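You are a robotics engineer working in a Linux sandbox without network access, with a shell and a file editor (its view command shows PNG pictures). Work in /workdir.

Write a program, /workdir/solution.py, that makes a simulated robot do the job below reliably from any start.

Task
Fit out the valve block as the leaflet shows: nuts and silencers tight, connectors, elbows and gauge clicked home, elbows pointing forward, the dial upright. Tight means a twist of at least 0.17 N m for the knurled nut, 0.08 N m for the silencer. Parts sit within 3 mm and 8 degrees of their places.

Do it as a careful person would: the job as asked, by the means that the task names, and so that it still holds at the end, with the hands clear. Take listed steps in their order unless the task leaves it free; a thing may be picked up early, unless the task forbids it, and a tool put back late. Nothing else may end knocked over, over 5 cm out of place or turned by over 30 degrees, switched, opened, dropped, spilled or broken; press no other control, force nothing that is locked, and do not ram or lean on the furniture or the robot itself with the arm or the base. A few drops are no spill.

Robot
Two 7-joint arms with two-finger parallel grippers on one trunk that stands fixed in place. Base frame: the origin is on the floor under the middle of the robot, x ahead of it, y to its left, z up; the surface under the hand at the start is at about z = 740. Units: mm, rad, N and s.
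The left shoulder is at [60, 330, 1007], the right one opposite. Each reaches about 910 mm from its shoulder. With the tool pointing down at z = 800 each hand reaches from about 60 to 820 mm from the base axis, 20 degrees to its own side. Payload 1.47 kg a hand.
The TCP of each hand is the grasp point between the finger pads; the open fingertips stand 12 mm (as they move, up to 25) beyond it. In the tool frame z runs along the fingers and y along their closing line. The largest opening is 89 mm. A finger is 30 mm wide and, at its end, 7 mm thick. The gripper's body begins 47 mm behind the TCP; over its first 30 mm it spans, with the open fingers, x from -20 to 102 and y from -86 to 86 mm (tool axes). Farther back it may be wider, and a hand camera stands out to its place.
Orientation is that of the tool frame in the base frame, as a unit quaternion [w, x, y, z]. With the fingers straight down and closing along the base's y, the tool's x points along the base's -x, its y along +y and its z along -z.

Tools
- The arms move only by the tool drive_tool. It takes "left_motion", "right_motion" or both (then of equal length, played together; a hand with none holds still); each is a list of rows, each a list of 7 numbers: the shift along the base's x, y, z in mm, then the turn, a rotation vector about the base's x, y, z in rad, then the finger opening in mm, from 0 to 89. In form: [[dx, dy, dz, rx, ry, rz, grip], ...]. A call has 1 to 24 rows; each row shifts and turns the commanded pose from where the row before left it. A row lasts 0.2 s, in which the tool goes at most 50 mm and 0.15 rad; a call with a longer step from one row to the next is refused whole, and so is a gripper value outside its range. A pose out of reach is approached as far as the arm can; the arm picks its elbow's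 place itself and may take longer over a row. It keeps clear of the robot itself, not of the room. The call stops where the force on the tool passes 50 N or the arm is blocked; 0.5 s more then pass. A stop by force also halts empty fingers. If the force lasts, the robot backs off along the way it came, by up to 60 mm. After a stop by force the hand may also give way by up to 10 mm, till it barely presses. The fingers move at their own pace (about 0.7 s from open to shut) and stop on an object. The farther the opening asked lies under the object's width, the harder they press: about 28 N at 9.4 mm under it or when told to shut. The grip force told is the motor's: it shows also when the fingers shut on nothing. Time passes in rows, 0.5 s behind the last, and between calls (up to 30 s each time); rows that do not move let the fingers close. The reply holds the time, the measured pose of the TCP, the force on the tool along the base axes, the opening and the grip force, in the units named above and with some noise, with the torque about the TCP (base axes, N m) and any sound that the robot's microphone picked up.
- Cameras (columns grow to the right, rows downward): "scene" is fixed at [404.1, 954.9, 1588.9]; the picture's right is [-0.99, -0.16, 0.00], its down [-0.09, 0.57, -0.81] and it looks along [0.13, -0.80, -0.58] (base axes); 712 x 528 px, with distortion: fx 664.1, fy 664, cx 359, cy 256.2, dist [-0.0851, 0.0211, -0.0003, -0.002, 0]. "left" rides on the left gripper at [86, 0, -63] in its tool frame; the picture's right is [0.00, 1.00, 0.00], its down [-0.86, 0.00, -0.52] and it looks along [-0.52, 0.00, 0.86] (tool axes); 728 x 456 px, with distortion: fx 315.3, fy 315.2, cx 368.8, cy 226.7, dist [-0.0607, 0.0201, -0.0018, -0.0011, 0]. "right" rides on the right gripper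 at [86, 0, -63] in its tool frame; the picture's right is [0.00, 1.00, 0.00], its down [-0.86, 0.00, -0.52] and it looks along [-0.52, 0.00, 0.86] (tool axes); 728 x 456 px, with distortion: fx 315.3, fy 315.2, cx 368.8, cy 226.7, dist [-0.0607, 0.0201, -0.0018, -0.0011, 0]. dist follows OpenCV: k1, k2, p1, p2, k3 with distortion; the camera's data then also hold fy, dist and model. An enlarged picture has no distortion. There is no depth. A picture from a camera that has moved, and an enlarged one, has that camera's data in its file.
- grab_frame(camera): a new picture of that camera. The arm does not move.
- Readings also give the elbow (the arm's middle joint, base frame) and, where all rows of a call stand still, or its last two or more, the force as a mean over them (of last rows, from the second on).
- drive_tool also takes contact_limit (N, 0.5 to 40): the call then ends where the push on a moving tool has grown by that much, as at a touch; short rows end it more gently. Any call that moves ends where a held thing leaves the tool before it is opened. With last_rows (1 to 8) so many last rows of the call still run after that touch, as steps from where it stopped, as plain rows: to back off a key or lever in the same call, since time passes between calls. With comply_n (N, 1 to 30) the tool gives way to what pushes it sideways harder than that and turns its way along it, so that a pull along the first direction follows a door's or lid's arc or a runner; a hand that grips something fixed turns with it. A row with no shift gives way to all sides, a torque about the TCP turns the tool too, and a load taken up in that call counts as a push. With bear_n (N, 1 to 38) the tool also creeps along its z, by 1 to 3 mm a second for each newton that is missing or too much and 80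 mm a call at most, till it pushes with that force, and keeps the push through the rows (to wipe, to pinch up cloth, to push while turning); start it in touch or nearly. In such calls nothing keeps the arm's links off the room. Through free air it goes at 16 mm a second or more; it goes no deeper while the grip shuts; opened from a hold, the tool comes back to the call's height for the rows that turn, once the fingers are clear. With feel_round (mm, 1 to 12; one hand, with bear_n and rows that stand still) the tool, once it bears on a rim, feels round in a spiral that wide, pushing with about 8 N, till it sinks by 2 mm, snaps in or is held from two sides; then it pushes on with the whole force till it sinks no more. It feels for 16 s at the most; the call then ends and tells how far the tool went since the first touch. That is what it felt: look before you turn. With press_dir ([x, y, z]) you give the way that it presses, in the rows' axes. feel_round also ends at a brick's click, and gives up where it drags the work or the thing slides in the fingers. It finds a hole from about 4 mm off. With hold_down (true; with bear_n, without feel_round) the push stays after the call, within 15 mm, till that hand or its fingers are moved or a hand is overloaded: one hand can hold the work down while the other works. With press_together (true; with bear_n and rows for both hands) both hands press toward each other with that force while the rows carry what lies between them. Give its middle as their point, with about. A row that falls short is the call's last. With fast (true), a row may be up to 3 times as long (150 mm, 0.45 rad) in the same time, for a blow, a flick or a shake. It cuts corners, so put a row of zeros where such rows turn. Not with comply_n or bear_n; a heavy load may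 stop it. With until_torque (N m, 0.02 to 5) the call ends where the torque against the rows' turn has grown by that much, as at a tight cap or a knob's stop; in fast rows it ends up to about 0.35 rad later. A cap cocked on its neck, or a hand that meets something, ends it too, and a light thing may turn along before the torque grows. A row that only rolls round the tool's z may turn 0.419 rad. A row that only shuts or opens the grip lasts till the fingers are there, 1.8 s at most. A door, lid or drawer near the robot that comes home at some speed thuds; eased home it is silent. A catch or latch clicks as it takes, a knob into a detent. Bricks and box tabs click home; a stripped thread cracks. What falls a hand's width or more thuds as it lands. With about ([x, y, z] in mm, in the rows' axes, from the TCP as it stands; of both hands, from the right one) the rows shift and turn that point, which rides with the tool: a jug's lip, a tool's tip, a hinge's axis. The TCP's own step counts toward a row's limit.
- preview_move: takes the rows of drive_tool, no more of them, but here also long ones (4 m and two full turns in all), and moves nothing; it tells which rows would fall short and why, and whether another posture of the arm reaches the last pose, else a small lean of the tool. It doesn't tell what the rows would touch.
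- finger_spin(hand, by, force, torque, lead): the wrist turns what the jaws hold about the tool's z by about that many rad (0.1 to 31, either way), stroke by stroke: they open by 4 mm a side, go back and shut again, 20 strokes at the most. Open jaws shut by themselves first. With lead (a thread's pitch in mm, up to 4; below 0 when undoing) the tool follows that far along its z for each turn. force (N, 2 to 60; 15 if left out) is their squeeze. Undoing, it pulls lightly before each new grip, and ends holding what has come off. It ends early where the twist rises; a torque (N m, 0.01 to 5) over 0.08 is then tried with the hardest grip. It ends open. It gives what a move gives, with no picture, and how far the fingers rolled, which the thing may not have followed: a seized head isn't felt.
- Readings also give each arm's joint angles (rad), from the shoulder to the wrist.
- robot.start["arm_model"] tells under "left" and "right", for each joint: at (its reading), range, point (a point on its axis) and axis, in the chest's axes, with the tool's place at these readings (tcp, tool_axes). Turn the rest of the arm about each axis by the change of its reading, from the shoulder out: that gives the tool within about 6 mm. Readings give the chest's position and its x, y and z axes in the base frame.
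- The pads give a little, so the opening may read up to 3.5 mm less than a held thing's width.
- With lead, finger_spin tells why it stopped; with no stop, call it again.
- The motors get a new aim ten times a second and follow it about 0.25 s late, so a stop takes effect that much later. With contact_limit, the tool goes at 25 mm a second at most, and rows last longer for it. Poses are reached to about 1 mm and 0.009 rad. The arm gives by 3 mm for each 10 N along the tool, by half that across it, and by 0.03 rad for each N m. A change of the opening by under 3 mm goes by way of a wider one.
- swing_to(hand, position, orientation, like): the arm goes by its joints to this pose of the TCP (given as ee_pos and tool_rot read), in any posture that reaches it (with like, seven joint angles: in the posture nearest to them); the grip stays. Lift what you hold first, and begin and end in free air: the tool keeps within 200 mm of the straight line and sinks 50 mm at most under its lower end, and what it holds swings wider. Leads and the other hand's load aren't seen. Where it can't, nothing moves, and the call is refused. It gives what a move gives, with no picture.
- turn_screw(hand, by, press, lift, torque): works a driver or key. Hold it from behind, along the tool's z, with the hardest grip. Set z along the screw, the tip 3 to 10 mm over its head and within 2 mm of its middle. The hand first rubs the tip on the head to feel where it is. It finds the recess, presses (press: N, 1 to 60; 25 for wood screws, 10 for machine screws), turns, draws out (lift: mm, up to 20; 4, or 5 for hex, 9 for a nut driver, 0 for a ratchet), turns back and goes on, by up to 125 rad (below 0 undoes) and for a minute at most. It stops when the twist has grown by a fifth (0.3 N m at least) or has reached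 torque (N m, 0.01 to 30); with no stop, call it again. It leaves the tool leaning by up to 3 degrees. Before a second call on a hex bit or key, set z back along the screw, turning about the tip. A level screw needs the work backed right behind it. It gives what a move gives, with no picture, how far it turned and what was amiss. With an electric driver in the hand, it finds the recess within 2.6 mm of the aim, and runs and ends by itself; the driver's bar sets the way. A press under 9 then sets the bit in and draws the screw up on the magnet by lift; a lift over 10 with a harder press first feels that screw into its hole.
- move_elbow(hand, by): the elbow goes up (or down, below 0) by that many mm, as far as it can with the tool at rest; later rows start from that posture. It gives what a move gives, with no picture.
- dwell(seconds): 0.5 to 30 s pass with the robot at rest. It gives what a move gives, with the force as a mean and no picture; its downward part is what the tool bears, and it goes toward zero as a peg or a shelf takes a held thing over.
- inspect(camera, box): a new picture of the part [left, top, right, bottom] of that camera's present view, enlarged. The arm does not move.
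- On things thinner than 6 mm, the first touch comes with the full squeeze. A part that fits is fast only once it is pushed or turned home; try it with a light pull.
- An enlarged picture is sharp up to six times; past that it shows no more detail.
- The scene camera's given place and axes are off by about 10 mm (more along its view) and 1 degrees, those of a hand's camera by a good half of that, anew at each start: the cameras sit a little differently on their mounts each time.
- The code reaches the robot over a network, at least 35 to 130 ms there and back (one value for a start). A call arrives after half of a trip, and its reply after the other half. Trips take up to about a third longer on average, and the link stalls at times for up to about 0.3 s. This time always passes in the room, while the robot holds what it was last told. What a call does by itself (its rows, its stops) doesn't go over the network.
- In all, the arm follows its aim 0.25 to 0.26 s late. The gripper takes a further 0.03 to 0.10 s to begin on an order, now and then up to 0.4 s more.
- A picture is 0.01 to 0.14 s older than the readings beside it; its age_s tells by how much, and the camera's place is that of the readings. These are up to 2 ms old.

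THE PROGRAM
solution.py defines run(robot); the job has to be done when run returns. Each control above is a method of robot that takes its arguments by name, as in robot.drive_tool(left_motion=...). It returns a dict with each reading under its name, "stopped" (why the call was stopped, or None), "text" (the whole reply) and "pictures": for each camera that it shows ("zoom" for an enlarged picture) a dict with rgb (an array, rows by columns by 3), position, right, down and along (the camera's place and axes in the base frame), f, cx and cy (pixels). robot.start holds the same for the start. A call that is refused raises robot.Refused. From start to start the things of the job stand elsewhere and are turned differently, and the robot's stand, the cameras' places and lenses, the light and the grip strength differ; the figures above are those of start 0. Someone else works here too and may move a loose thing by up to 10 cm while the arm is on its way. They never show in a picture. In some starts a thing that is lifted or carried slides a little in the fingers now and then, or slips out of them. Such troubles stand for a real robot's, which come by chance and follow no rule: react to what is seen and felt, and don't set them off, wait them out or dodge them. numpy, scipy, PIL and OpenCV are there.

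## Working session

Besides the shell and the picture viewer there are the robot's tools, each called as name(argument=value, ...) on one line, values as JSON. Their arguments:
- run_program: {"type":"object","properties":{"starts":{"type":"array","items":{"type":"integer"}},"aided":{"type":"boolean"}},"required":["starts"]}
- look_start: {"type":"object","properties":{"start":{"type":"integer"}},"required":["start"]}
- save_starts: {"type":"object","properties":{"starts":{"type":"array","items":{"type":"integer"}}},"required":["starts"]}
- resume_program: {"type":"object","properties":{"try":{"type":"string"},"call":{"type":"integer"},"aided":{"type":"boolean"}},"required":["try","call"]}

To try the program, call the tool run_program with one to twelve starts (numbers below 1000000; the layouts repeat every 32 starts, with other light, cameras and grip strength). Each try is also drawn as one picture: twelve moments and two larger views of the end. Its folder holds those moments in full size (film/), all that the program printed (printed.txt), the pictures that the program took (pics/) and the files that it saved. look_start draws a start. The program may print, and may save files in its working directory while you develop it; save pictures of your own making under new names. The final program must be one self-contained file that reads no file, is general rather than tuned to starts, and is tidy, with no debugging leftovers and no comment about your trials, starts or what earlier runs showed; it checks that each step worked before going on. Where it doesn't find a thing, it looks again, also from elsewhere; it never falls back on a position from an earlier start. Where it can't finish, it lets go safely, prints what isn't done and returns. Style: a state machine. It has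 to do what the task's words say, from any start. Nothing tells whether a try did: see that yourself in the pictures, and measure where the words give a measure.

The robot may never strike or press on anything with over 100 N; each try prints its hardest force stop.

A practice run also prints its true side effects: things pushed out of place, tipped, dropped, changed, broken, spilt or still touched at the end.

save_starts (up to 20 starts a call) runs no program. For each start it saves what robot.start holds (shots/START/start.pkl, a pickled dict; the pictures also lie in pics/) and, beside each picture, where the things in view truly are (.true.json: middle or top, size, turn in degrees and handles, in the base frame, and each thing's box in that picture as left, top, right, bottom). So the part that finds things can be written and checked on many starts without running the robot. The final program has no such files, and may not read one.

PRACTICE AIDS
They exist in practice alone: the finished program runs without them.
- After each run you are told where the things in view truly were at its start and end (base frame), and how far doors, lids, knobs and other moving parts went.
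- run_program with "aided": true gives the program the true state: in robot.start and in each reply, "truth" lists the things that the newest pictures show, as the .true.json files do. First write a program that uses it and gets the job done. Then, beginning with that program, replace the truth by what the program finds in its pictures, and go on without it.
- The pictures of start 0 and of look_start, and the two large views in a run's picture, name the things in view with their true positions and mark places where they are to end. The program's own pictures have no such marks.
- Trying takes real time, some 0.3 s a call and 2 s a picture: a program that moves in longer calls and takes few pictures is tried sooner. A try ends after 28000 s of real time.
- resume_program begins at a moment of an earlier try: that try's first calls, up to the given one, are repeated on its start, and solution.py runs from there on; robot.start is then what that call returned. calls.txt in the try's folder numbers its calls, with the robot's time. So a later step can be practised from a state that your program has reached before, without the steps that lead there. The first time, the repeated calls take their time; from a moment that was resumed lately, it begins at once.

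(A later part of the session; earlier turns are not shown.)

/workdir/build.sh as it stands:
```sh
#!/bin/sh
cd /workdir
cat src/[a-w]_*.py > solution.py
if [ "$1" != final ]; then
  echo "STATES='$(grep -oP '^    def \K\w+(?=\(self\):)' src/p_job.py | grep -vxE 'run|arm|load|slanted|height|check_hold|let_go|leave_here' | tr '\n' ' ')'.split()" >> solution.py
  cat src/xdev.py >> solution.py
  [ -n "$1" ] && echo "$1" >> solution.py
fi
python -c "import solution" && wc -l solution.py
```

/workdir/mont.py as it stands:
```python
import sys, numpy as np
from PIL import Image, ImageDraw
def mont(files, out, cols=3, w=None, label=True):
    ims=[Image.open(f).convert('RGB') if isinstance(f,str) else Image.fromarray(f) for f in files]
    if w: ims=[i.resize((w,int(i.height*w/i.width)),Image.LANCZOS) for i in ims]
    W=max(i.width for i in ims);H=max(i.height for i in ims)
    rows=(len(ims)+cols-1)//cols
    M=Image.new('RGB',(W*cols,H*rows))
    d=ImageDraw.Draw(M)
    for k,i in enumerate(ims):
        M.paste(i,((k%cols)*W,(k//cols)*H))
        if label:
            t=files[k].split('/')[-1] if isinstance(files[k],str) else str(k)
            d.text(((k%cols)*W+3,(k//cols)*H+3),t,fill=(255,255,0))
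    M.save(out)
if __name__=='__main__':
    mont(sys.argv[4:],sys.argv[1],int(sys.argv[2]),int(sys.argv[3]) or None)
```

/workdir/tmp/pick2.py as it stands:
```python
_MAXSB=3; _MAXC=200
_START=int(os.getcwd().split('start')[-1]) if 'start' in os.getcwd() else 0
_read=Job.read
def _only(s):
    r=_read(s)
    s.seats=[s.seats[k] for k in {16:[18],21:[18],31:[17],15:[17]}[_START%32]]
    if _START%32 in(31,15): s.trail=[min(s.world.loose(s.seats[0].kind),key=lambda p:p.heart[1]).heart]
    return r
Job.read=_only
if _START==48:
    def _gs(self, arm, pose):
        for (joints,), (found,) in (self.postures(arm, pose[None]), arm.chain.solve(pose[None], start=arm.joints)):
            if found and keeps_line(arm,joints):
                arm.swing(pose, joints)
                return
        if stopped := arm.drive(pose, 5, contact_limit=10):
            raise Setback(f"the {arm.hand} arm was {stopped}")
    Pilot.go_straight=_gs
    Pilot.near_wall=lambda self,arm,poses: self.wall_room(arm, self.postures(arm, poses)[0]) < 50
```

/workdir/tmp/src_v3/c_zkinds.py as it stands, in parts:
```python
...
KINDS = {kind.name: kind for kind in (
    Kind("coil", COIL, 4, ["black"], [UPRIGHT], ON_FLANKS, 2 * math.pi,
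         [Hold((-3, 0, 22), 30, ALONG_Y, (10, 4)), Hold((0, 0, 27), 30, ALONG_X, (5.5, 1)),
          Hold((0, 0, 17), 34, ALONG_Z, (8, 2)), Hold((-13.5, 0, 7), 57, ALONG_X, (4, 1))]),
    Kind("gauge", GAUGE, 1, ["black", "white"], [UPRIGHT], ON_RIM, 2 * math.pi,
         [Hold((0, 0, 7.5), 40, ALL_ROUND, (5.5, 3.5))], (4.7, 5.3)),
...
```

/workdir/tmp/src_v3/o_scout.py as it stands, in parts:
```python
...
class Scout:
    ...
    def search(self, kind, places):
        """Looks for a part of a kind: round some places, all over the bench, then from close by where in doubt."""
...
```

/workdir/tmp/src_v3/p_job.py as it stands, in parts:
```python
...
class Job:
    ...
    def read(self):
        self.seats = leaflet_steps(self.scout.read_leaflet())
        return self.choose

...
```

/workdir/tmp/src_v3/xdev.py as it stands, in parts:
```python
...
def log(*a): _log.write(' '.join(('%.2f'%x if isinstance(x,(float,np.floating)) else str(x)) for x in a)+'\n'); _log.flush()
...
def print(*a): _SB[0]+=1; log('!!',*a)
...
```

```bash
cd /workdir && sed -n '/^# examine/,$p' runs/039_start80/log.txt | grep -v "^    pic" | cut -c1-250 | head -90; echo =======; sed -n '/^# grasp/,$p' runs/039_start48/log.txt | grep -v "^    pic\|^    fit" | cut -c1-220 | head -62
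```

```text
# examine the gauge at y = 130 call 47 cpu 12
    48 swing r  t75 [  11.1 -300.2  126.2]  F [-0.3 -0.1 -0.1] Tz -0.01 w 88.90 q [-0.  -0.1 -0.1  2.3 -0.   0.9 -2.6] room 15  
    50 swing r  t78 [  50.5 -295.8  126. ]  F [ 0.2  0.4 -0.1] Tz 0.00 w 88.90 q [-0.   0.1 -0.1  2.2  0.   0.9 -1. ] room 18  
    fit gauge 2 0.96 0.80 [-0.03  0.49  0.94] [-0.    0.   -3.41]
  part [  32.96 -316.98    1.84] tilt 0 True 0.82 0.96 move right hole 40 (6.0, 6.0) lean [15. 15.] tool [ 4.6   1.23 25.26] goal [-150.   135.    -4.9]
# approach the gauge at y = 130 call 51 cpu 14
    52 drive r  t80 [  50.4 -295.9  126.1]  F [-0.8 -0.5 -0.8] Tz 0.00 w 52.10 q [-0.   0.1 -0.1  2.2  0.   0.9 -1. ] room 18  
    53 swing r  t81 [  35.8 -312.9   75.1]  F [ 0.1 -0.1  1. ] Tz 0.01 w 52.10 q [-0.1  0.2 -0.   2.1 -0.3  1.  -0.8] room 37  
    54 swing r  t82 [  35.6 -313.5   40.4]  F [-0.2 -0.1 -0.7] Tz 0.00 w 52.10 q [-0.1  0.3 -0.   2.2 -0.3  0.9 -0.8] room 35  
    fit gauge 1 0.21 0.74 [ 0.09  0.73 -0.06] [-0.   -0.    0.04]
!! the gauge at y = 130: the part does not lie as it did
# recover the gauge at y = 130 call 55 cpu 14
    56 drive r {'contact_limit': 15} t82 [  35.6 -313.5   40.8]  F [ 0.7 -0.3 -0.3] Tz -0.02 w 52.10 q [-0.1  0.3 -0.   2.2 -0.3  0.9 -0.8] room 35  
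    57 swing r  t83 [  36.  -313.2   70.3]  F [0.2 0.8 0.3] Tz 0.01 w 52.10 q [-0.1  0.2 -0.   2.1 -0.3  0.9 -0.8] room 37  
# choose the gauge at y = 130 call 57 cpu 14
# examine the gauge at y = 130 call 57 cpu 14
    58 drive r  t84 [  35.9 -313.1   69.9]  F [-0.1 -0.7  0.5] Tz -0.03 w 88.80 q [-0.1  0.2 -0.   2.1 -0.3  0.9 -0.8] room 37  
    59 swing r  t86 [  50.2 -295.4  126.8]  F [-0.3  0.6 -0.2] Tz -0.03 w 88.80 q [-0.1  0.1  0.   2.2 -0.   0.9 -1. ] room 18  
    61 swing r  t88 [  11.4 -299.7  127.3]  F [ 0.4 -0.8  0.2] Tz -0.03 w 88.80 q [-0.1 -0.1 -0.   2.3 -0.   0.9 -2.6] room 16  
    fit gauge 2 0.60 0.68 [ 1.24 -0.67 -0.3 ] [-0.03 -0.01  2.56]
    fit gauge 2 0.85 0.69 [ 0.91  0.44 -0.02] [ 0.73  1.68 -0.95]
    fit gauge 2 0.85 0.78 [-0.74  0.26  1.91] [2.15 1.07 0.47]
!! the gauge at y = 130: the part is not where it was
# choose the gauge at y = 130 call 62 cpu 15
# examine the gauge at y = 130 call 62 cpu 15
    63 swing r  t90 [  13.2 -262.8   84.3]  F [-0.3  0.5 -1.2] Tz 0.03 w 88.80 q [-0.1  0.   0.   2.4 -0.   0.7 -2.5] room 45  
    65 swing r  t92 [  23.5 -261.3   84. ]  F [-1.1  0.  -0.3] Tz 0.01 w 88.80 q [-0.1  0.   0.   2.3 -0.   0.8 -0.9] room 44  
    fit gauge 2 0.94 0.75 [-0.09  0.32  0.16] [ 1.37 -0.36 -0.51]
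  part [  18.74 -267.02   -6.1 ] tilt 92 False 0.85 0.94 move right hole 40 (6.0, 6.0) lean [47. 45.] tool [ 7.69 -7.69 25.45] goal [-150.   135.    -4.9]
# approach the gauge at y = 130 call 66 cpu 15
    67 drive r  t94 [  23.6 -261.4   84.1]  F [-0.4  0.9 -0.5] Tz -0.02 w 51.90 q [-0.1  0.   0.   2.3 -0.   0.8 -0.9] room 44  
    68 swing r  t98 [  14.  -249.4  135.3]  F [ 0.7  0.6 -0.2] Tz 0.02 w 51.90 q [ 0.2  0.   0.2  2.4 -1.   1.1  2.2] room 71  
    69 swing r  t99 [  14.  -250.1   71.9]  F [ 0.4 -0.2 -0.2] Tz -0.01 w 51.90 q [ 0.3  0.2  0.   2.4 -1.   1.   2.4] room 84  
    70 swing r  t100 [  14.4 -249.1   37.7]  F [ 0.3  0.2 -1. ] Tz 0.03 w 51.90 q [ 0.3  0.3 -0.   2.4 -1.1  1.   2.5] room 92  
    fit gauge 1 0.84 0.71 [-0.58 -0.19 -0.12] [1.   0.29 0.06]
    72 swing r  t101 [  13.  -250.    37.5]  F [-0.4 -0.6  0.9] Tz 0.00 w 51.90 q [ 0.3  0.2 -0.   2.4 -1.1  1.   2.4] room 89  
    73 swing r  t102 [  13.4 -249.9   37.8]  F [ 0.4 -0.3  0.7] Tz 0.01 w 51.90 q [ 0.3  0.2 -0.   2.4 -1.1  1.   2.4] room 89  
# grasp the gauge at y = 130 call 73 cpu 16
    74 drive r {'contact_limit': 5} t104 [  13.6 -250.8    4. ]  F [ 0.4 -0.3  0.9] Tz -0.01 w 51.90 q [ 0.3  0.3 -0.   2.3 -1.1  0.9  2.5] room 76  
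    75 drive r  t105 [  13.6 -250.7    4. ]  F [ 0.1  0.2 -0.3] Tz -0.01 w 39.70 q [ 0.3  0.3 -0.   2.3 -1.1  0.9  2.5] room 76  
# carry the gauge at y = 130 call 75 cpu 16
    76 drive r {'contact_limit': 15} t106 [  12.8 -250.2   11.5] rel [ 169.18 -409.33    6.4 ] F [-0.6  0.6 -1. ] Tz 0.01 w 39.70 q [ 0.3  0.3 -0.   2.4 -1.1  0.9  2.5] room 84  
    77 drive r  t111 [-133.1  -64.4   47.5] rel [  24.08 -222.53   40.83] F [1.1 0.1 0.1] Tz -0.03 w 39.70 q [ 0.6  0.3  0.3  2.3 -0.6  1.3  2.1] room 94  
    78 drive r  t116 [-143.9  143.1   48.8] rel [-1.27  0.71 28.98] F [-0.5 -0.4 -0.3] Tz 0.00 w 39.70 q [ 0.5  0.9  0.6  1.3 -0.3  1.8  0.4] room 125  
    79 swing r  t117 [-142.9  143.1   48.9] rel [-0.27  0.7  29.08] F [-0.2  0.5  0.5] Tz -0.02 w 39.70 q [ 0.5  0.9  0.6  1.3 -0.3  1.8  0.4] room 125  
# aim the gauge at y = 130 call 79 cpu 16
    fit gauge hand 0.84 0.60 [0.3  0.17 0.12] [-0.02 -0.36  0.44]
    fit gauge hand 0.78 0.60 [-0.15  0.14 -1.8 ] [-0.02 -0.08  0.47]
    fit gauge hand 0.50 0.61 [-0.95  0.2  -3.8 ] [-0.01 -8.57  0.33]
    fit gauge hand 0.38 0.63 [ 0.11  0.24 -0.07] [ 0.01 -0.11 -0.17]
    fit gauge hand 0.30 0.64 [-0.1   0.12 -0.03] [-0.   0.6  0.1]
    fit gauge hand 0.77 0.60 [ 1.29  0.19 -0.72] [-0.02 -0.18  0.51]
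    fit gauge hand 0.72 0.60 [ 2.15  0.18 -1.64] [-0.02 -0.35  0.49]
    fit gauge hand 0.64 0.60 [ 0.93  0.2  -1.09] [-0.02 -1.03  0.38]
    fit gauge hand 0.43 0.61 [ 0.16  0.13 -0.67] [-0.02 -0.5   0.48]
    fit gauge hand 0.85 0.60 [-1.32  0.16 -1.76] [-0.02 -0.27  0.44]
    fit gauge hand 0.39 0.62 [0.15 0.24 0.36] [-0.01  0.98  0.16]
    fit gauge hand 0.25 0.69 [-0.35  0.08 -0.42] [-0.01  0.02  0.33]
    fit gauge hand 0.25 0.67 [0.13 0.08 0.27] [-0.01 -0.06  0.32]
    fit fixture 1 0.98 0.37 [0.18 0.55 0.01] [0.03 0.02 0.06]
# lower the gauge at y = 130 call 80 cpu 16
    81 swing r  t118 [-142.6  142.4   38.2] rel [ 0.08 -0.15 18.  ] F [-1.  -0.3 -0.1] Tz 0.01 w 39.70 q [ 0.5  1.   0.6  1.3 -0.3  1.8  0.4] room 114  
    82 drive r {'contact_limit': 4} t121 [-143.4  143.    21.7] rel [-0.65  0.4   1.51] F [-1.  -0.8  0. ] Tz -0.02 w 39.70 q [ 0.5  1.   0.6  1.3 -0.3  1.8  0.4] room 98 STOP row 10:  
    83 drive r {'feel_round': 4, 'bear_n': 9} t138 [-137.4  145.5   22.4] rel [5.43 3.   2.15] F [-9.4 10.3  6. ] Tz -0.21 w 39.70 q [ 0.5  1.   0.6  1.3 -0.3  1.8  0.3] room 99  | the right tool went since the first touch: [5.4, 2.5, 0.8]
!! the gauge at y = 130: the part does not go in
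# recover the gauge at y = 130 call 83 cpu 16
    84 drive r  t139 [-137.7  145.    22.2] rel [5.07 2.47 1.97] F [-10.2   8.5   6.3] Tz -0.20 w 39.70 q [ 0.5  1.   0.6  1.3 -0.3  1.8  0.3] room 99  
# carry the gauge at y = 130 call 84 cpu 16
    85 drive r {'contact_limit': 15} t140 [-132.1  137.8   36.8] rel [11.13 -5.21 16.57] F [-0.5  0.9  0.4] Tz 0.00 w 39.70 q [ 0.5  1.   0.6  1.3 -0.3  1.8  0.3] room 113  
    86 drive r  t142 [-137.1  135.3   44.5] rel [ 5.89 -7.9  24.38] F [ 1.   0.6 -0.7] Tz -0.01 w 39.70 q [ 0.5  0.9  0.6  1.3 -0.3  1.8  0.4] room 119  
    87 swing r  t142 [-142.9  143.2   49.8] rel [-0.03  0.41 29.62] F [ 0.5 -0.1 -1. ] Tz 0.00 w 39.70 q [ 0.5  0.9  0.6  1.3 -0.3  1.8  0.4] room 126  
# aim the gauge at y = 130 call 87 cpu 16
    fit gauge hand 0.83 0.78 [-0.72  0.1  -0.28] [ 0.05 -3.32 -1.11]
    fit gauge hand 0.77 0.65 [-0.55  0.14 -3.03] [ 0.05 -4.12 -0.9 ]
    fit gauge hand 0.53 0.60 [-0.59  0.08 -1.7 ] [ 0.    5.34 -0.03]
    fit gauge hand 0.34 0.63 [-0.16  0.02 -0.07] [ 0.01  1.15 -0.33]
    fit gauge hand 0.28 0.64 [-0.22 -0.11 -0.23] [-0.01  1.14  0.26]
    fit gauge hand 0.73 0.64 [ 0.57  0.01 -1.7 ] [ 0.06 -4.24 -1.17]
    fit gauge hand 0.83 0.68 [ 0.9  -0.01 -1.47] [ 0.06 -3.4  -1.19]
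    fit gauge hand 0.67 0.63 [ 0.95 -0.06 -1.43] [ 0.05 -4.41 -0.83]
    fit gauge hand 0.52 0.61 [ 0.6  -0.13 -0.27] [ 0.    0.64 -0.16]
    fit gauge hand 0.83 0.78 [-1.19  0.14 -3.13] [ 0.04 -3.5  -0.64]
    fit gauge hand 0.35 0.63 [0.05 0.13 0.09] [ 0.01  2.19 -0.2 ]
    fit gauge hand 0.16 0.65 [0.07 0.02 0.13] [ 0.01 -0.87 -0.14]
    fit gauge hand 0.19 0.71 [-0.08 -0.1   0.25] [-0.01  1.36  0.51]
    fit fixture 1 0.98 0.38 [0.25 0.44 0.35] [0.02 0.04 0.06]
# lower the gauge at y = 130 call 88 cpu 16
    89 swing r  t144 [-143.4  141.6   37.8] rel [ 0.19 -0.32 17.48] F [-0.5 -0.6 -0.6] Tz 0.02 w 39.70 q [ 0.5  0.9  0.6  1.4 -0.3  1.7  0.4] room 120  
    90 swing r  t144 [-143.5  141.7   37.8] rel [ 0.09 -0.22 17.48] F [-0.5  0.4 -1. ] Tz 0.00 w 39.70 q [ 0.5  0.9  0.6  1.4 -0.3  1.7  0.4] room 120  
    91 drive r {'contact_limit': 4} t147 [-143.2  142.3   22. ] rel [0.57 0.38 1.65] F [ 0.7 -0.3  0.9] Tz 0.01 w 39.70 q [ 0.5  0.9  0.6  1.4 -0.3  1.7  0.4] room 105 STOP row 10:  
=======
# grasp the gauge at y = 130 call 59 cpu 13
    60 drive r {'contact_limit': 5} t90 [  37.5 -314.8   18.8]  F [ 0.   0.7 -0.4] Tz 0.01 w 52.00 q [-0.1  0.4 -0.   2.1 -0.2  0.9 -0.4] room 15  
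    61 drive r  t91 [  37.5 -314.8   18.7]  F [ 1.3 -0.4  0.2] Tz 0.01 w 39.40 q [-0.1  0.4 -0.   2.1 -0.2  0.9 -0.4] room 15  
# carry the gauge at y = 130 call 61 cpu 13
    62 drive r {'contact_limit': 15} t92 [  37.3 -314.7   30.3] rel [ 183.41 -451.48   10.11] F [-0.5 -0.9 -0.4] Tz -0.01 w 39.40 q [-0.1  0.4 -0.   2.1 -0.2  1.  -0.4] room 16  
    63 swing r  t93 [  38.  -314.3   34. ] rel [ 184.11 -451.08   13.81] F [-0.5  0.  -1.1] Tz 0.03 w 39.40 q [-0.1  0.3 -0.   2.1 -0.2  1.  -0.4] room 17  
    64 swing r  t94 [  21.9 -299.5   28.4] rel [ 168.01 -436.37    8.24] F [ 0.1 -1.3 -0.3] Tz -0.01 w 39.40 q [-0.1  0.3  0.   2.1 -0.2  0.9 -0.4] room 29  
    65 swing r  t95 [   5.9 -284.4   28.2] rel [ 152.05 -421.47    8.08] F [ 0.   0.1 -0.6] Tz 0.00 w 39.40 q [-0.1  0.3  0.   2.2 -0.2  0.9 -0.4] room 39  
    66 swing r  t95 [ -10.2 -269.8   28.6] rel [ 136.01 -406.85    8.4 ] F [ 0.  -0.5 -0.5] Tz -0.04 w 39.40 q [-0.1  0.2  0.   2.3 -0.2  0.9 -0.4] room 42  
    67 swing r  t96 [ -25.5 -253.5   28.2] rel [ 120.91 -390.76    8.01] F [-0.6  1.5 -0.1] Tz 0.02 w 39.40 q [-0.   0.2  0.1  2.3 -0.2  0.9 -0.4] room 46  
    68 drive r  t102 [-144.3  -42.8   43.9] rel [   3.27 -181.41   23.75] F [-1.   0.3 -0.3] Tz -0.06 w 39.40 q [ 0.3 -0.   0.4  2.5 -0.1  0.9 -0.2] room 96  
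    69 drive r  t106 [-149.4  139.1   49.7] rel [-0.54 -0.03 29.53] F [-0.4 -0.2 -1.1] Tz -0.01 w 39.40 q [ 0.6  0.4  0.4  2.  -0.3  1.1 -0.1] room 153  
    70 swing r  t107 [-149.4  139.    49.7] rel [-0.54 -0.13 29.53] F [ 0.2  0.1 -0.3] Tz -0.01 w 39.40 q [ 0.6  0.4  0.4  2.  -0.3  1.1 -0.1] room 153  
# aim the gauge at y = 130 call 70 cpu 13
# lower the gauge at y = 130 call 71 cpu 13
    72 swing r  t108 [-149.1  140.1   38. ] rel [-0.44  0.18 17.29] F [ 0.2 -0.4 -0.8] Tz -0.03 w 39.40 q [ 0.6  0.4  0.4  2.  -0.3  1.1 -0.1] room 156  
    73 swing r  t108 [-148.9  139.7   37.9] rel [-0.24 -0.23 17.19] F [-1.   0.6 -0.1] Tz -0.02 w 39.40 q [ 0.6  0.4  0.4  2.  -0.3  1.1 -0.1] room 156  
    74 drive r {'contact_limit': 4} t111 [-148.3  140.1   22.5] rel [0.34 0.19 1.79] F [-0.1  0.7 -0.1] Tz -0.02 w 39.40 q [ 0.6  0.5  0.4  2.  -0.3  1.  -0.1] room 147 STOP row 10:  
    75 drive r {'feel_round': 4, 'bear_n': 9} t118 [-150.4  137.6   22.5] rel [-1.33 -1.75  1.68] F [ 0.9  1.7 -0.4] Tz 0.00 w 39.40 q [ 0.6  0.4  0.4  2.  -0.3  1.  -0.1] room 148 STOP row 2: it sank and bears again, or
# release the gauge at y = 130 call 75 cpu 13
    76 drive r  t119 [-150.4  137.6   22.5]  F [ 1.1 -0.2 -0.5] Tz -0.01 w 52.30 q [ 0.6  0.4  0.4  2.  -0.3  1.  -0.1] room 148  
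    77 drive r {'contact_limit': 15} t121 [-150.2  137.5   42.3]  F [0.2 0.1 0.3] Tz 0.03 w 52.30 q [ 0.6  0.4  0.4  2.  -0.3  1.  -0.1] room 153  
    78 swing r  t122 [-149.9  137.7   71.5]  F [0.3 1.5 0.8] Tz -0.01 w 52.30 q [ 0.6  0.3  0.5  2.  -0.2  1.1 -0.1] room 149  
# choose the gauge at y = 130 call 78 cpu 13
# examine the gauge at y = 130 call 78 cpu 13
    79 drive r  t123 [-149.9  137.7   71.3]  F [ 0.2 -0.8 -0.1] Tz -0.04 w 88.40 q [ 0.6  0.3  0.5  2.  -0.2  1.1 -0.1] room 149  
    80 swing r  t124 [-146.7  139.1   94.4]  F [-0.6  0.7  0.4] Tz 0.04 w 88.40 q [ 0.9  0.1  0.   2.2 -0.   0.8  0.1] room 116  
    82 swing r  t126 [-157.   138.5   93.7]  F [-0.9 -0.1 -0.8] Tz -0.02 w 88.40 q [ 1.   0.1 -0.   2.2  0.   0.8 -1.5] room 115  
  part [-151.33  134.13    4.91] tilt 1 True 0.81 0.94 move right fit 40 (6.0, 6.0) lean [1. 0.] tool [ 0.    0.   25.89] goal [-28. 130.  10.]
# approach the gauge at y = 130 call 83 cpu 14
    84 drive r  t128 [-157.1  138.6   93.7]  F [1.  0.5 0.8] Tz -0.01 w 51.50 q [ 1.   0.1 -0.   2.2  0.   0.8 -1.5] room 115  
    85 swing r  t130 [-152.   133.9   67.3]  F [-0.3  0.  -0.3] Tz 0.02 w 51.50 q [ 1.   0.1 -0.1  2.3  0.   0.7 -0. ] room 121  
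    86 swing r  t131 [-152.6  134.    41.8]  F [0.3 1.1 0.8] Tz 0.02 w 51.50 q [ 0.9  0.2  0.   2.3 -0.   0.6 -0. ] room 129  
    88 swing r  t132 [-152.   133.8   43. ]  F [ 0.2  0.2 -0.7] Tz -0.02 w 51.50 q [ 1.   0.2  0.   2.3 -0.   0.6 -0. ] room 129  
# grasp the gauge at y = 130 call 88 cpu 14
    89 drive r {'contact_limit': 5} t134 [-151.   134.    23.8]  F [ 0.1  0.3 -0.1] Tz 0.00 w 51.50 q [ 0.9  0.2  0.   2.3 -0.   0.6 -0. ] room 136  
    90 drive r  t135 [-150.9  134.2   24.1]  F [-1.3 -0.4  2.5] Tz 0.01 w 39.40 q [ 0.9  0.2  0.   2.3 -0.   0.6 -0. ] room 136  
# carry the gauge at y = 130 call 90 cpu 14
    91 drive r {'contact_limit': 15} t136 [-151.8  134.6   42.4] rel [-123.8     4.45    5.76] F [-0.1 -0.1 -0.5] Tz 0.02 w 39.40 q [ 0.9  0.2  0.   2.3 -0.   0.6 -0. ] room 129  
    92 drive r  t141 [-27.4 129.8  63.4] rel [ 0.07  0.15 26.74] F [-0.2  0.2 -0.2] Tz 0.02 w 39.40 q [ 1.   0.4 -0.2  2.   0.1  0.8  1.2] room 121  
    93 swing r  t142 [-27.2 129.8  63.7] rel [ 0.07  0.21 27.05] F [-0.2  0.1  0.6] Tz -0.01 w 39.40 q [0.8 0.4 0.  2.  0.  0.8 1.3] room 118  
# aim the gauge at y = 130 call 93 cpu 14
# lower the gauge at y = 130 call 94 cpu 14
    95 swing r  t143 [-27.5 129.9  52.3] rel [ 0.08 -0.13 15.27] F [-0.1  0.8 -0.5] Tz -0.02 w 39.40 q [ 0.8  0.4 -0.   2.   0.   0.8  1.3] room 117  
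    96 drive r {'contact_limit': 4} t145 [-27.4 130.   37.7] rel [0.24 0.02 0.67] F [-0.3  0.4  3.3] Tz -0.01 w 39.40 q [ 0.8  0.4 -0.   2.   0.   0.7  1.3] room 117  
# click the gauge at y = 130 call 96 cpu 14
    97 drive r {'bear_n': 12} t147 [-27.5 130.4  37. ] rel [ 0.11  0.32 -0.04] F [-3.7 -2.1 12.7] Tz 0.03 w 39.40 q [ 0.8  0.4 -0.   2.   0.   0.7  1.3] room 117  | heard: snap
# release the gauge at y = 130 call 97 cpu 14
    98 drive r  t149 [-27.5 130.4  37. ]  F [-0.2  0.   0.3] Tz 0.00 w 52.40 q [ 0.8  0.4 -0.   2.   0.   0.7  1.3] room 117  
# check the gauge at y = 130 call 98 cpu 14
    99 drive r {'contact_limit': 15} t150 [-28.  129.2  49. ]  F [-0.1  0.1 -0.4] Tz -0.01 w 52.40 q [ 0.8  0.4 -0.   2.   0.   0.8  1.3] room 117  
    100 swing r  t151 [-28.3 129.1  65.7]  F [-0.2 -0.4 -0.2] Tz -0.02 w 52.40 q [ 0.8  0.4 -0.   2.   0.   0.8  1.3] room 117  
    101 drive r  t152 [-28.1 129.2  66. ]  F [-0.8 -0.2  0.3] Tz 0.00 w 88.90 q [ 0.8  0.4 -0.   2.   0.   0.8  1.3] room 117  
# choose the gauge at y = 130 call 102 cpu 14
# review None call 102 cpu 14
    103 swing r  t157 [-58.2  78.8 191.9]  F [ 0.2  0.  -0.8] Tz 0.00 w 88.90 q [ 0.6  0.   0.1  2.  -0.   1.1 -2.3] room 102  
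    105 swing r  t159 [-57.8 -60.8 192.5]  F [ 0.1 -0.3  0.6] Tz -0.02 w 88.90 q [ 0.5 -0.2 -0.   2.3 -0.   1.1 -2.5] room 45  
# finish None call 106 cpu 14
    107 swing r  t165 [ -79.8 -231.   246.1]  F [-0.9  0.7 -0.1] Tz 0.00 w 88.90 q [-0.  -0.5  0.   2.4  0.   1.3  1.6] room 27  
    108 swing r  t171 [-199.8 -270.6  311.5]  F [-0.3 -0.7 -0.6] Tz 0.02 w 88.90 q [-0.1 -0.9 -0.   2.4 -0.   1.6 -2.4] room 39  
```

```bash
cd /workdir; python3 - <<'E'
import glob,re
for f in sorted(glob.glob('runs/*/log.txt')):
    L=open(f).read().split('\n'); mv=None
    for i,l in enumerate(L):
        if l.startswith('  part'): mv=l
        if l.startswith('# lower') and mv and ' hole ' in mv and ('gauge' in l or 'silencer' in l):
            g=re.search(r'goal \[(.*)\]',mv).group(1); lean=re.search(r'lean \[(.*?)\]',mv); out=[]
            for m in L[i+1:i+12]:
                if m.startswith('#'): break
                if 'contact_limit' in m or 'feel' in m:
                    r=re.search(r'rel \[(.*?)\]',m); F=re.search(r'F \[(.*?)\]',m)
                    if r: out.append(('feel ' if 'feel_r' in m else '')+r.group(1).split()[-1]+' Fz'+F.group(1).split()[-1]+(' STOP' if 'STOP' in m else ''))
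            nxt=next((m for m in L[i+1:] if m.startswith('  part')),'')
            print(f[5:-8],l.split()[3],mv.split('hole')[1].split()[0],g.split()[1:],lean and lean.group(1),out,nxt[6:34])
E
grep -n "GAUGE\b" -A7 src/c_parts.py | head -30; sed -n 15,50p src/c_zkinds.py; grep -n "HOLE_DEPTH\|RACK_SCREWS" src/*.py; tail -8 runs/039_start80/log.txt | cut -c1-200; grep -n "^    92 " runs/039_start80/log.txt
```

```text
014_start0 silencer 18 ['135.', '-10.'] 15. 15. ['0.5 Fz0.8 STOP']  [-125.1   385.7   -16.39] t
015_start0 silencer 18 ['135.', '-10.'] 15. 15. ['0.13 Fz0.7 STOP']  [-149.9   135.4     5.82] t
015_start0 silencer 18 ['135.', '-10.'] 0. 0. ['5.6 Fz0.7 STOP', 'feel -0.1 Fz11.6']  [-151.11  135.63    5.96] t
017_start5 silencer 18 ['135.', '-10.'] 0. 0. ['0.12 Fz0.5 STOP']  [-148.53  134.91    5.6 ] t
018_start10 gauge 40 ['-145.', '-6.'] 15. 15. ['3.54 Fz-1. STOP', 'feel 3.39 Fz-0.7 STOP']  [-149.87   21.5    18.24] t
018_start10 gauge 40 ['-145.', '-6.'] 15. 15. ['3.15 Fz-1.2 STOP', 'feel 2.96 Fz6.']  [-149.87   21.5    18.24] t
018_start10 gauge 40 ['-145.', '-6.'] 15. 15. ['3.23 Fz-1.1 STOP', 'feel 3.08 Fz7.6']  [-149.87   21.5    18.24] t
018_start2 silencer 18 ['135.', '-10.'] 15. 15. ['0.87 Fz0.5 STOP']  [-150.64  133.98    6.42] t
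018_start5 silencer 18 ['135.', '-10.'] 0. 0. ['0.1 Fz0.1 STOP']  [-149.05  134.52    5.26] t
018_start5 gauge 40 ['-145.', '-8.'] 15. 15. ['5.06 Fz-0.3 STOP', 'feel 4.96 Fz5.5']  [-150.09   21.89   17.91] t
018_start5 gauge 40 ['-145.', '-8.'] 15. 15. ['5.4 Fz0. STOP', 'feel 5.3 Fz2.']  [-150.09   21.89   17.91] t
018_start5 gauge 40 ['-145.', '-8.'] 15. 15. ['5.14 Fz-0.2 STOP', 'feel 5.14 Fz7.1']  [-150.09   21.89   17.91] t
019_start0 silencer 18 ['-90.', '-10.'] 15. 15. ['0.71 Fz2.7']  [-149.03  -90.57    5.5 ] t
020_start0 silencer 18 ['-90.', '-10.'] 15. 15. ['2.02 Fz-0.4 STOP', 'feel 1.99 Fz1.1 STOP']  [-150.14  -89.83    5.71] t
020_start0 silencer 18 ['135.', '-10.'] 0. 0. ['0.8 Fz2.3']  [-150.63  134.83    5.91] t
021_start1 silencer 18 ['135.', '-10.'] 47. 45. ['-0.02 Fz1.2 STOP']  [-150.04  134.76    5.86] t
021_start3 gauge 40 ['135.', '-4.9'] 15. 15. ['1.8 Fz0.6 STOP', 'feel 2.14 Fz7.6']  [-148.23  134.35    4.96] t
021_start9 gauge 40 ['-145.', '-4.9'] 15. 15. ['2.19 Fz0.2 STOP', 'feel 1.95 Fz0.1 STOP']  [-150.36 -143.97    5.19] t
023_start15 silencer 18 ['135.', '-10.'] 45. 45. ['7.07 Fz-0.2 STOP', 'feel 0.31 Fz1.3 STOP']  [-150.    136.21    5.16] t
023_start3 gauge 40 ['135.', '-4.9'] 15. 15. ['1.91 Fz-0.2 STOP', 'feel 1.9 Fz5.1']  [-149.05  136.33    4.87] t
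024_start1 silencer 18 ['135.', '-10.'] 45. 45. ['0.42 Fz0.1 STOP']  [-150.92  134.77    5.64] t
024_start1 silencer 18 ['-90.', '-10.'] 48. 45. ['0.48 Fz0.7 STOP']  [-150.72  -90.9     6.59] t
024_start16 gauge 40 ['-145.', '-4.9'] 15. 15. ['1.96 Fz-0.5 STOP', 'feel 2.31 Fz1.4 STOP']  [-150.31 -144.35    5.22] t
024_start18 gauge 40 ['-145.', '-4.9'] 15. 15. ['1.76 Fz0.3 STOP', 'feel 1.93 Fz0.6 STOP']  [-151.03 -146.06    5.09] t
025_start1 silencer 18.00 ['-90.', '-10.'] 49. 45. ['-0.76 Fz3.2']  [-149.65  -91.01    5.51] t
025_start16 gauge 40 ['-145.', '-4.9'] 15. 15. ['14.04 Fz-0.2 STOP', 'feel 1.93 Fz0.1 STOP', 'feel 2.13 Fz0.3 STOP']  [-150.29 -144.08    5.18] t
025_start17 silencer 18.00 ['135.', '-10.'] 49. 45. ['0.39 Fz0.8 STOP']  [-149.47  135.1     5.98] t
026_start32 silencer 18.00 ['135.', '-10.'] 0. 0. ['0.77 Fz0.7 STOP']  [-150.29  134.01    6.03] t
026_start34 silencer 18.00 ['-90.', '-10.'] 15. 15. ['0.45 Fz0.7 STOP']  [-149.57  -90.31    6.02] t
026_start37 silencer 18.00 ['135.', '-10.'] 0. 0. ['-0.08 Fz0.8 STOP']  [-149.59  134.08    5.78] t
026_start37 gauge 40 ['135.', '-4.9'] 15. 15. ['1.77 Fz-0.1 STOP', 'feel 1.76 Fz-0.6 STOP']  [-151.22  133.52    5.3 ] t
026_start42 gauge 40 ['135.', '-4.9'] 17. 15. ['2.54 Fz1.2 STOP', 'feel 2.53 Fz0.7 STOP']  [-149.56  134.65    4.51] t
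026_start42 gauge 40 ['135.', '-4.9'] 17. 15. ['2.05 Fz0. STOP', 'feel 2.06 Fz0.2 STOP']  [-149.56  134.65    4.51] t
035_start28 silencer 18.00 ['135.', '-10.'] 0. 0. ['-0.06 Fz2.5']  [-150.38  135.27    5.69] t
035_start60 silencer 18.00 ['135.', '-10.'] 0. 0. ['0.63 Fz0.3 STOP']  [-150.06  134.82    6.1 ] t
035_start92 silencer 18.00 ['135.', '-10.'] 0. 0. ['0.6 Fz0.8 STOP']  [-149.31  134.85    5.94] t
039_start48 gauge 40 ['135.', '-4.9'] 15. 15. ['1.79 Fz-0.1 STOP', 'feel 1.68 Fz-0.4 STOP']  [-151.33  134.13    4.91] t
039_start80 gauge 40 ['135.', '-4.9'] 47. 45. ['1.51 Fz0. STOP', 'feel 2.15 Fz6.'] 
039_start80 gauge 40 ['135.', '-4.9'] 47. 45. ['1.65 Fz0.9 STOP', 'feel 2.03 Fz9.1'] 
30:GAUGE = Shape([Solid(lathe([(19, 0), (20, 1), (20, 14), (19, 15)], sides=32), "black"),
31-               Solid(rod(18, 15, 15.7, sides=32), "white"),
32-               Solid(lathe([(3.9, 1), (3.9, -18), (2.9, -19.3)], sides=12), "brass"),
33-               Solid(rod(1.5, 15, 16.2, sides=10), "black", "hub")])
34-
35-
    def __init__(self, name, shape, count, colours, rests, sides, period, holds, holes=()):
        self.name, self.shape, self.count = name, shape, count
        self.colours = colours          # those by which it is noticed
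        self.rests = rests              # turns with which it commonly stands or lies on a level face
        self.sides = sides              # turns that lay it down
        self.period = period            # the turn about z after which it looks the same, 0 if round
        self.holds = holds              # see Hold
        self.holes = holes              # radii of the rack's holes that take its stem; without any, it has a flat foot
        self.stem = -shape.corners[:, 2].min()
        self.proud = max(self.stem - HOLE_DEPTH, 0)     # how much of the stem then stays out of the hole

    def looks(self):
        """From each of SIDES: points spread over what shows of the part, their colours, and its area."""
        shape, steps = self.shape, np.linspace(-1, 1, 29) * self.shape.radius
        screen = level_grid(steps, steps, 0).reshape(-1, 3)
        palette = np.array([PALETTE.index(solid.colour) for solid in shape.solids])
        points, colours, areas = [], [], []
        for side in self.SIDES:
            eye, through = shape.centre + 250 * side, shape.centre + apply(align(Z, side), screen)
            solids, depths = shape.cast(eye, through)
            hits = np.flatnonzero(solids >= 0)
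            areas.append(len(hits) * (steps[1] - steps[0]) ** 2)
            hits = hits[np.linspace(0, len(hits) - 1, 56).round().astype(int)]
            points.append(eye + (through[hits] - eye) * depths[hits, None])
            colours.append(palette[solids[hits]])
        return np.float32(points), np.array(colours), np.float32(areas)

    def heart(self):
        """The middle of what shows the colours by which the part is noticed."""
        points, colours, _ = self.looks
        return points[np.isin(colours, [PALETTE.index(colour) for colour in self.colours])].mean(0)

    def points(self):
src/c_models.py:6:RACK_X, RACK_TOP, HOLE_DEPTH = -150.0, -10.0, 14.2
src/c_models.py:12:RACK_SCREWS = [(RACK_X + x, y) for x in (-18, 18) for y in (-168, 153)]
src/c_models.py:32:    solids += [Solid(rod(2.7, RACK_TOP, RACK_TOP + 0.9, at, 12), "dark") for at in RACK_SCREWS]
src/c_models.py:40:                         + [(*at, RACK_TOP) for at in RACK_SCREWS])
src/c_zkinds.py:24:        self.proud = max(self.stem - HOLE_DEPTH, 0)     # how much of the stem then stays out of the hole
  File "solution.py", line 1143, in rows
    stopped = self.note(self.robot.drive_tool(**{self.hand + "_motion": motion.tolist()}, **options))
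                        ~~~~~~~~~~~~~~~~~~~~~^^^^^^^^^^^^^^^^^^^^^^^^^^^^^^^^^^^^^^^^^^^^^^^^^^^^^^^
  File "solution.py", line 2771, in f
    if _N[0]>_MAXC or _SB[0]>_MAXSB or time.time()-_T0>_LIMIT: raise RuntimeError('dev limit')
                                                               ^^^^^^^^^^^^^^^^^^^^^^^^^^^^^^^
RuntimeError: dev limit

153:    92 drive r {'feel_round': 4, 'bear_n': 9} t164 [-139.1  143.8   22.4] rel [4.48 2.07 2.03] F [-0.8 -1.8  9.1] Tz -0.01 w 39.70 q [ 0.5  0.9  0.6  1.4 -0.3  1.7  0.4] room 106  | the right tool went since the first touch: [4.3, 1.5, 0.3]
```

```bash
cd /workdir && sed -n '/^# examine/,$p' runs/039_start63/log.txt | grep -v "^    pic\|^    fit" | cut -c1-200 | sed -n '1,50p'
```

```text
# examine the red elbow at y = -81 call 45 cpu 12
    46 swing r  t74 [ 124.5 -188.9   67.4]  F [-0.1  0.3  0.5] Tz 0.00 w 88.90 q [ 0.1  0.7  0.   1.4 -0.   1.  -2.9] room 62  
    48 swing r  t77 [ 133.2 -181.7   67.9]  F [-0.1 -0.3 -0.6] Tz -0.01 w 88.90 q [ 0.1  0.7 -0.   1.4  0.   1.  -1.3] room 71  
  part [ 132.47 -188.36  -22.4 ] tilt 90 True 0.76 0.89 move right ground 26.60 (6.0, 6.0) lean [0. 0.] tool [-6.3  20.33 17.  ] goal [-159.24 -109.07   -3.  ]
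# approach the red elbow at y = -81 call 49 cpu 15
    50 drive r  t81 [ 133.1 -181.9   67.9]  F [-0.1 -0.1  0.8] Tz 0.00 w 39.20 q [ 0.1  0.7 -0.   1.4  0.   1.  -1.3] room 71  
    51 swing r  t84 [ 131.9 -194.5   65.8]  F [0.1 0.1 0.4] Tz 0.00 w 39.20 q [ 0.   0.7  0.   1.4 -0.   1.  -2. ] room 61  
    52 swing r  t85 [ 131.9 -194.2   15.3]  F [ 0.1 -0.5 -0.3] Tz 0.03 w 39.20 q [ 0.   0.8  0.   1.4 -0.   0.9 -2. ] room 61  
!! the red elbow at y = -81: the part does not lie as it did
# recover the red elbow at y = -81 call 53 cpu 15
    54 drive r {'contact_limit': 15} t86 [ 132.  -194.3   15.8]  F [ 1.1  0.5 -0.1] Tz 0.03 w 39.20 q [ 0.   0.8  0.   1.4 -0.   0.9 -2. ] room 61  
    55 swing r  t86 [ 131.8 -194.7   68.4]  F [ 1.4 -0.7  0. ] Tz -0.01 w 39.20 q [ 0.   0.7  0.   1.4 -0.   1.  -2. ] room 60  
# choose the red elbow at y = -81 call 55 cpu 15
# examine the red elbow at y = -81 call 55 cpu 15
    56 drive r  t88 [ 132.3 -194.2   69.1]  F [ 0.  -0.2  0.2] Tz 0.00 w 88.80 q [ 0.   0.7  0.   1.4 -0.   1.  -2. ] room 60  
    57 swing r  t89 [ 130.  -181.6   68.9]  F [-0.7  0.3 -0.1] Tz 0.01 w 88.80 q [ 0.1  0.7 -0.   1.4  0.   1.  -1.9] room 72  
    59 swing r  t91 [ 139.4 -185.7   68.8]  F [ 0.1 -0.1  0.9] Tz -0.02 w 88.80 q [ 0.1  0.8 -0.   1.3  0.   1.1 -0.3] room 71  
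!! the red elbow at y = -81: the part is not where it was
# search the red elbow at y = -81 call 60 cpu 16
    61 swing r  t93 [  92.2 -182.1  212.1]  F [-0.2  0.1 -0.3] Tz -0.02 w 88.80 q [ 0.1  0.1 -0.   2.  -0.3  0.5  0.5] room 59  
# choose the red elbow at y = -81 call 62 cpu 16
# examine the red elbow at y = -81 call 62 cpu 16
    63 swing r  t98 [-300.2 -268.6  312.7]  F [ 0.7 -0.2 -0.5] Tz 0.03 w 88.80 q [-0.1 -0.9 -0.   2.4 -0.   1.6 -2.4] room 42  
    64 swing l  t101 [-40.1 218.3  72.4]  F [ 0.1 -0.2 -0.2] Tz 0.01 w 88.60 q [ 0.4  0.3  0.   2.  -0.   0.8 -2.9] room 116  
    66 swing l  t103 [-34.3 210.5  71.4]  F [-0.1 -0.7  0.2] Tz 0.01 w 88.60 q [ 0.4  0.3  0.   2.  -0.   0.8 -1.3] room 159  
  part [-32.99 217.81 -19.17] tilt 90 True 0.25 0.90 move right hole 26.60 (6.0, 6.0) lean [45. 45.] tool [-6.3  22.86 25.72] goal [-150.    0.   -6.]
# approach the red elbow at y = -81 call 67 cpu 17
    68 drive r  t105 [-300.1 -268.8  312.9]  F [-0.6 -0.1  0.1] Tz 0.01 w 38.70 q [-0.1 -0.9 -0.   2.4 -0.   1.6 -2.4] room 42  
    69 swing l  t108 [-299.6  490.9  312.9]  F [-0.7 -0.8  0.8] Tz 0.00 w 88.60 q [-0.3 -0.9 -0.   2.4 -0.   1.6 -2.7] room 122  
    70 swing r  t113 [-42.9 228.   72. ]  F [ 0.1 -0.9  0.9] Tz 0.00 w 38.70 q [ 1.   0.8 -0.   1.4 -0.9  1.1  2. ] room 96  
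    71 swing r  t115 [-43.3 228.4  23.5]  F [ 0.6 -0.5 -0.4] Tz 0.03 w 38.70 q [ 1.   0.9 -0.   1.4 -0.9  1.   2.1] room 94  
    73 swing r  t117 [-42.7 227.5  22.1]  F [-0.1  0.   0.9] Tz 0.02 w 38.70 q [ 1.   0.9 -0.   1.4 -0.9  1.   2.1] room 94  
# grasp the red elbow at y = -81 call 73 cpu 17
    74 drive r {'contact_limit': 5} t118 [-42.6 227.9   3.6]  F [-0.6 -0.4  0.4] Tz -0.03 w 38.70 q [ 1.   0.9 -0.   1.4 -0.9  1.   2.1] room 79  
    75 drive r  t119 [-42.5 227.8   3.6]  F [ 0.5  0.7 -0.1] Tz 0.01 w 26.60 q [ 1.   0.9 -0.   1.4 -0.9  1.   2.1] room 79  
# carry the red elbow at y = -81 call 75 cpu 17
    76 drive r {'contact_limit': 15} t120 [-42.4 228.    9.3] rel [127.6  210.16  -7.61] F [0.3 0.4 0.3] Tz -0.02 w 26.60 q [ 1.   0.9 -0.   1.4 -0.9  1.   2.1] room 84  
    77 drive r  t126 [-137.2   86.6   41. ] rel [ 6.85 63.64 20.94] F [ 0.5  0.6 -0.2] Tz 0.03 w 26.60 q [ 0.6  1.   0.4  1.1 -0.5  1.9 -0. ] room 116  
    78 drive r  t128 [-144.3   22.9   46.4] rel [-0.18 -0.04 26.25] F [-0.1 -0.6 -1. ] Tz 0.01 w 26.60 q [ 0.4  0.8  0.5  1.5 -0.4  1.8 -0.1] room 121  
    79 swing r  t129 [-144.1   23.    47.6] rel [-0.    0.05 27.46] F [-0.1 -0.4  0.2] Tz 0.06 w 26.60 q [ 0.4  0.8  0.4  1.5 -0.4  1.8 -0.1] room 123  
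# aim the red elbow at y = -81 call 79 cpu 17
# lower the red elbow at y = -81 call 80 cpu 18
    81 swing r  t130 [-144.9   22.6   36.1] rel [-0.61 -0.31 15.2 ] F [-0.1  0.2 -0.3] Tz -0.02 w 26.60 q [ 0.4  0.8  0.4  1.5 -0.4  1.7 -0.1] room 111  
    82 swing r  t130 [-144.8   22.6   36.4] rel [-0.46 -0.29 15.47] F [-0.1 -0.3  0.3] Tz 0.02 w 26.60 q [ 0.4  0.8  0.4  1.5 -0.4  1.7 -0.1] room 111  
    83 swing r  t131 [-143.7   23.4   36.4] rel [ 0.64  0.51 15.47] F [-0.3 -0.7 -0.2] Tz -0.03 w 26.60 q [ 0.4  0.8  0.4  1.5 -0.5  1.7 -0.1] room 112  
    84 swing r  t132 [-145.    22.7   37.4] rel [-0.71 -0.21 16.5 ] F [ 0.5 -0.2 -0.3] Tz -0.01 w 26.60 q [ 0.4  0.8  0.4  1.5 -0.4  1.7 -0.1] room 112  
    85 drive r {'contact_limit': 4} t135 [-144.9   22.6   19.8] rel [-0.63 -0.29 -1.1 ] F [ 0.7 -1.8 -0.3] Tz 0.01 w 26.60 q [ 0.4  0.8  0.4  1.5 -0.5  1.7 -0.1] room 95 STOP row 9:  
# release the red elbow at y = -81 call 85 cpu 18
    86 drive r  t136 [-144.9   23.2   19.7]  F [-0.4  0.3 -0.2] Tz -0.03 w 38.50 q [ 0.4  0.8  0.4  1.5 -0.5  1.7 -0.1] room 95  
    87 drive r {'contact_limit': 15} t137 [-143.9   22.7   39.2]  F [-1.   0.3  0.5] Tz 0.00 w 38.50 q [ 0.4  0.8  0.4  1.5 -0.4  1.7 -0.1] room 114  
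```

```bash
cd /workdir && python3 - <<'E'
exec(open('tmp/lib.py').read())
for k in KINDS.values():
    if k.holes: print(k.name,'stem',k.stem,'proud',k.proud,'heart',k.heart)
import collections
R=collections.defaultdict(list); H=[]
for f in sorted(glob.glob('runs/0[23]*/log.txt')):
    L=open(f).read().split('\n'); mv=None
    for i,l in enumerate(L):
        if l.startswith('  part'): mv=l
        if l.startswith('# lower') and mv and ' hole ' in mv and 'elbow' in l:
            g=re.search(r'goal \[(.*)\]',mv).group(1).split()[-1]; out=[]
            for m in L[i+1:i+12]:
                if m.startswith('#'): break
                if 'contact_limit' in m or 'feel' in m:
                    r=re.search(r'rel \[(.*?)\]',m)
                    if r: out.append(('f' if 'feel_r' in m else '')+'%.1f'%(float(g)+float(r.group(1).split()[-1]))+('S' if 'STOP' in m else ''))
            nxt=next((m for m in L[i+1:] if m.startswith('  part')),'')
            R[g].append('/'.join(out))
            try:
                h=[float(x) for x in re.search(r'\[(.*?)\]',nxt).group(1).split()]
                if abs(h[0]+150)<6: H.append(h[2])
            except Exception: pass
for g in R: print(g,len(R[g]),' '.join(R[g]))
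print(np.percentile(H,[5,25,50,75,95]))
E
grep -n "proud" src/*.py
```

```text
gauge stem 19.3 proud 5.100000000000001 heart [ 0.06 -0.07  7.84]
red elbow stem 12.7 proud 0 heart [-2.25 -0.   11.96]
blue elbow stem 12.7 proud 0 heart [-2.25 -0.   11.96]
silencer stem 7.0 proud 0 heart [ 0.01 -0.   15.35]
-6. 104 -7.4 -7.8 -7.2 -7.0 -7.7 -7.1 -8.2 -8.2 -7.0 -7.5 -8.0 -7.2 -7.1S -7.7 -7.1 -7.2 -8.7 -7.8 -7.6 -6.8S -7.7S -7.0 -7.2 -6.6 -6.5 -8.1 -7.6 -7.7 -8.2 -7.9 -7.8 -7.8 -7.0 -7.4 -7.4S -7.8 -8.2 -7.3S -7.5 -7.9 -7.9 -8.6 -7.2 -7.8 -6.4S -7.8 -7.5 -7.6 -8.7 -6.6S -7.2 -8.5 -8.0 -7.8 -7.5 -7.9 -7.2S -7.8 -7.0S -6.9S -7.4 -7.9 -7.2S -5.6S 3.3S/f-10.0S -8.3 -6.0S -8.5 3.1S/f-9.9 -7.4 -7.8 -7.7 -7.8 -6.9S -8.0 -7.0 -7.4 -7.3 -6.6S -7.8 -6.2S -6.7 -7.8 -6.8S -7.1S -7.0S -7.4 3.2S/f-9.7S -7.2 -6.0S -7.9 -7.6 -7.6 -7.5 -7.0S -7.8S -7.3 2.6S/f-9.4S -7.3S -5.8S -7.0S -6.8S -7.0 -7.1S
-8. 10 -10.7 -10.0 1.3S/f-8.2 -9.3 -9.1S -9.2 -8.9S -9.4 -9.1 -8.9
-10. 3 5.9S/f-1.9S -9.3S -9.5S
[1.68 1.88 2.16 2.4  3.16]
src/c_zkinds.py:24:        self.proud = max(self.stem - HOLE_DEPTH, 0)     # how much of the stem then stays out of the hole
src/l_find.py:43:            centres[:, 2] = level + np.where(in_hole, kind.heart[2] + kind.proud, lowest)
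src/n_plan.py:199:                for goal in spun(raised(shift(*spot), part.kind.proud + short), np.arange(12) * math.pi / 6)]
src/n_plan.py:201:                          part.kind.stem - part.kind.proud, "hole", relief)
src/n_plan.py:219:        foot = pose[2, 3] - kind.proud if move.purpose == "hole" else apply(pose, kind.tips)[:, 2].min()
```

```bash
cd /workdir && sed -i 's/^RACK_X, RACK_TOP, HOLE_DEPTH = -150.0, -10.0, 14.2/RACK_X, RACK_TOP, HOLE_DEPTH = -150.0, -10.0, 12.7/' src/c_models.py && sed -i 's/_MAXSB=3/_MAXSB=5/' tmp/pick2.py && cat >> tmp/pick2.py <<'E'
if _START!=80: KINDS['gauge'].holes=(4.7,)
E
./build.sh && cat tmp/pick2.py >> solution.py && python3 -c "import solution"
```

```text
2818 solution.py
```

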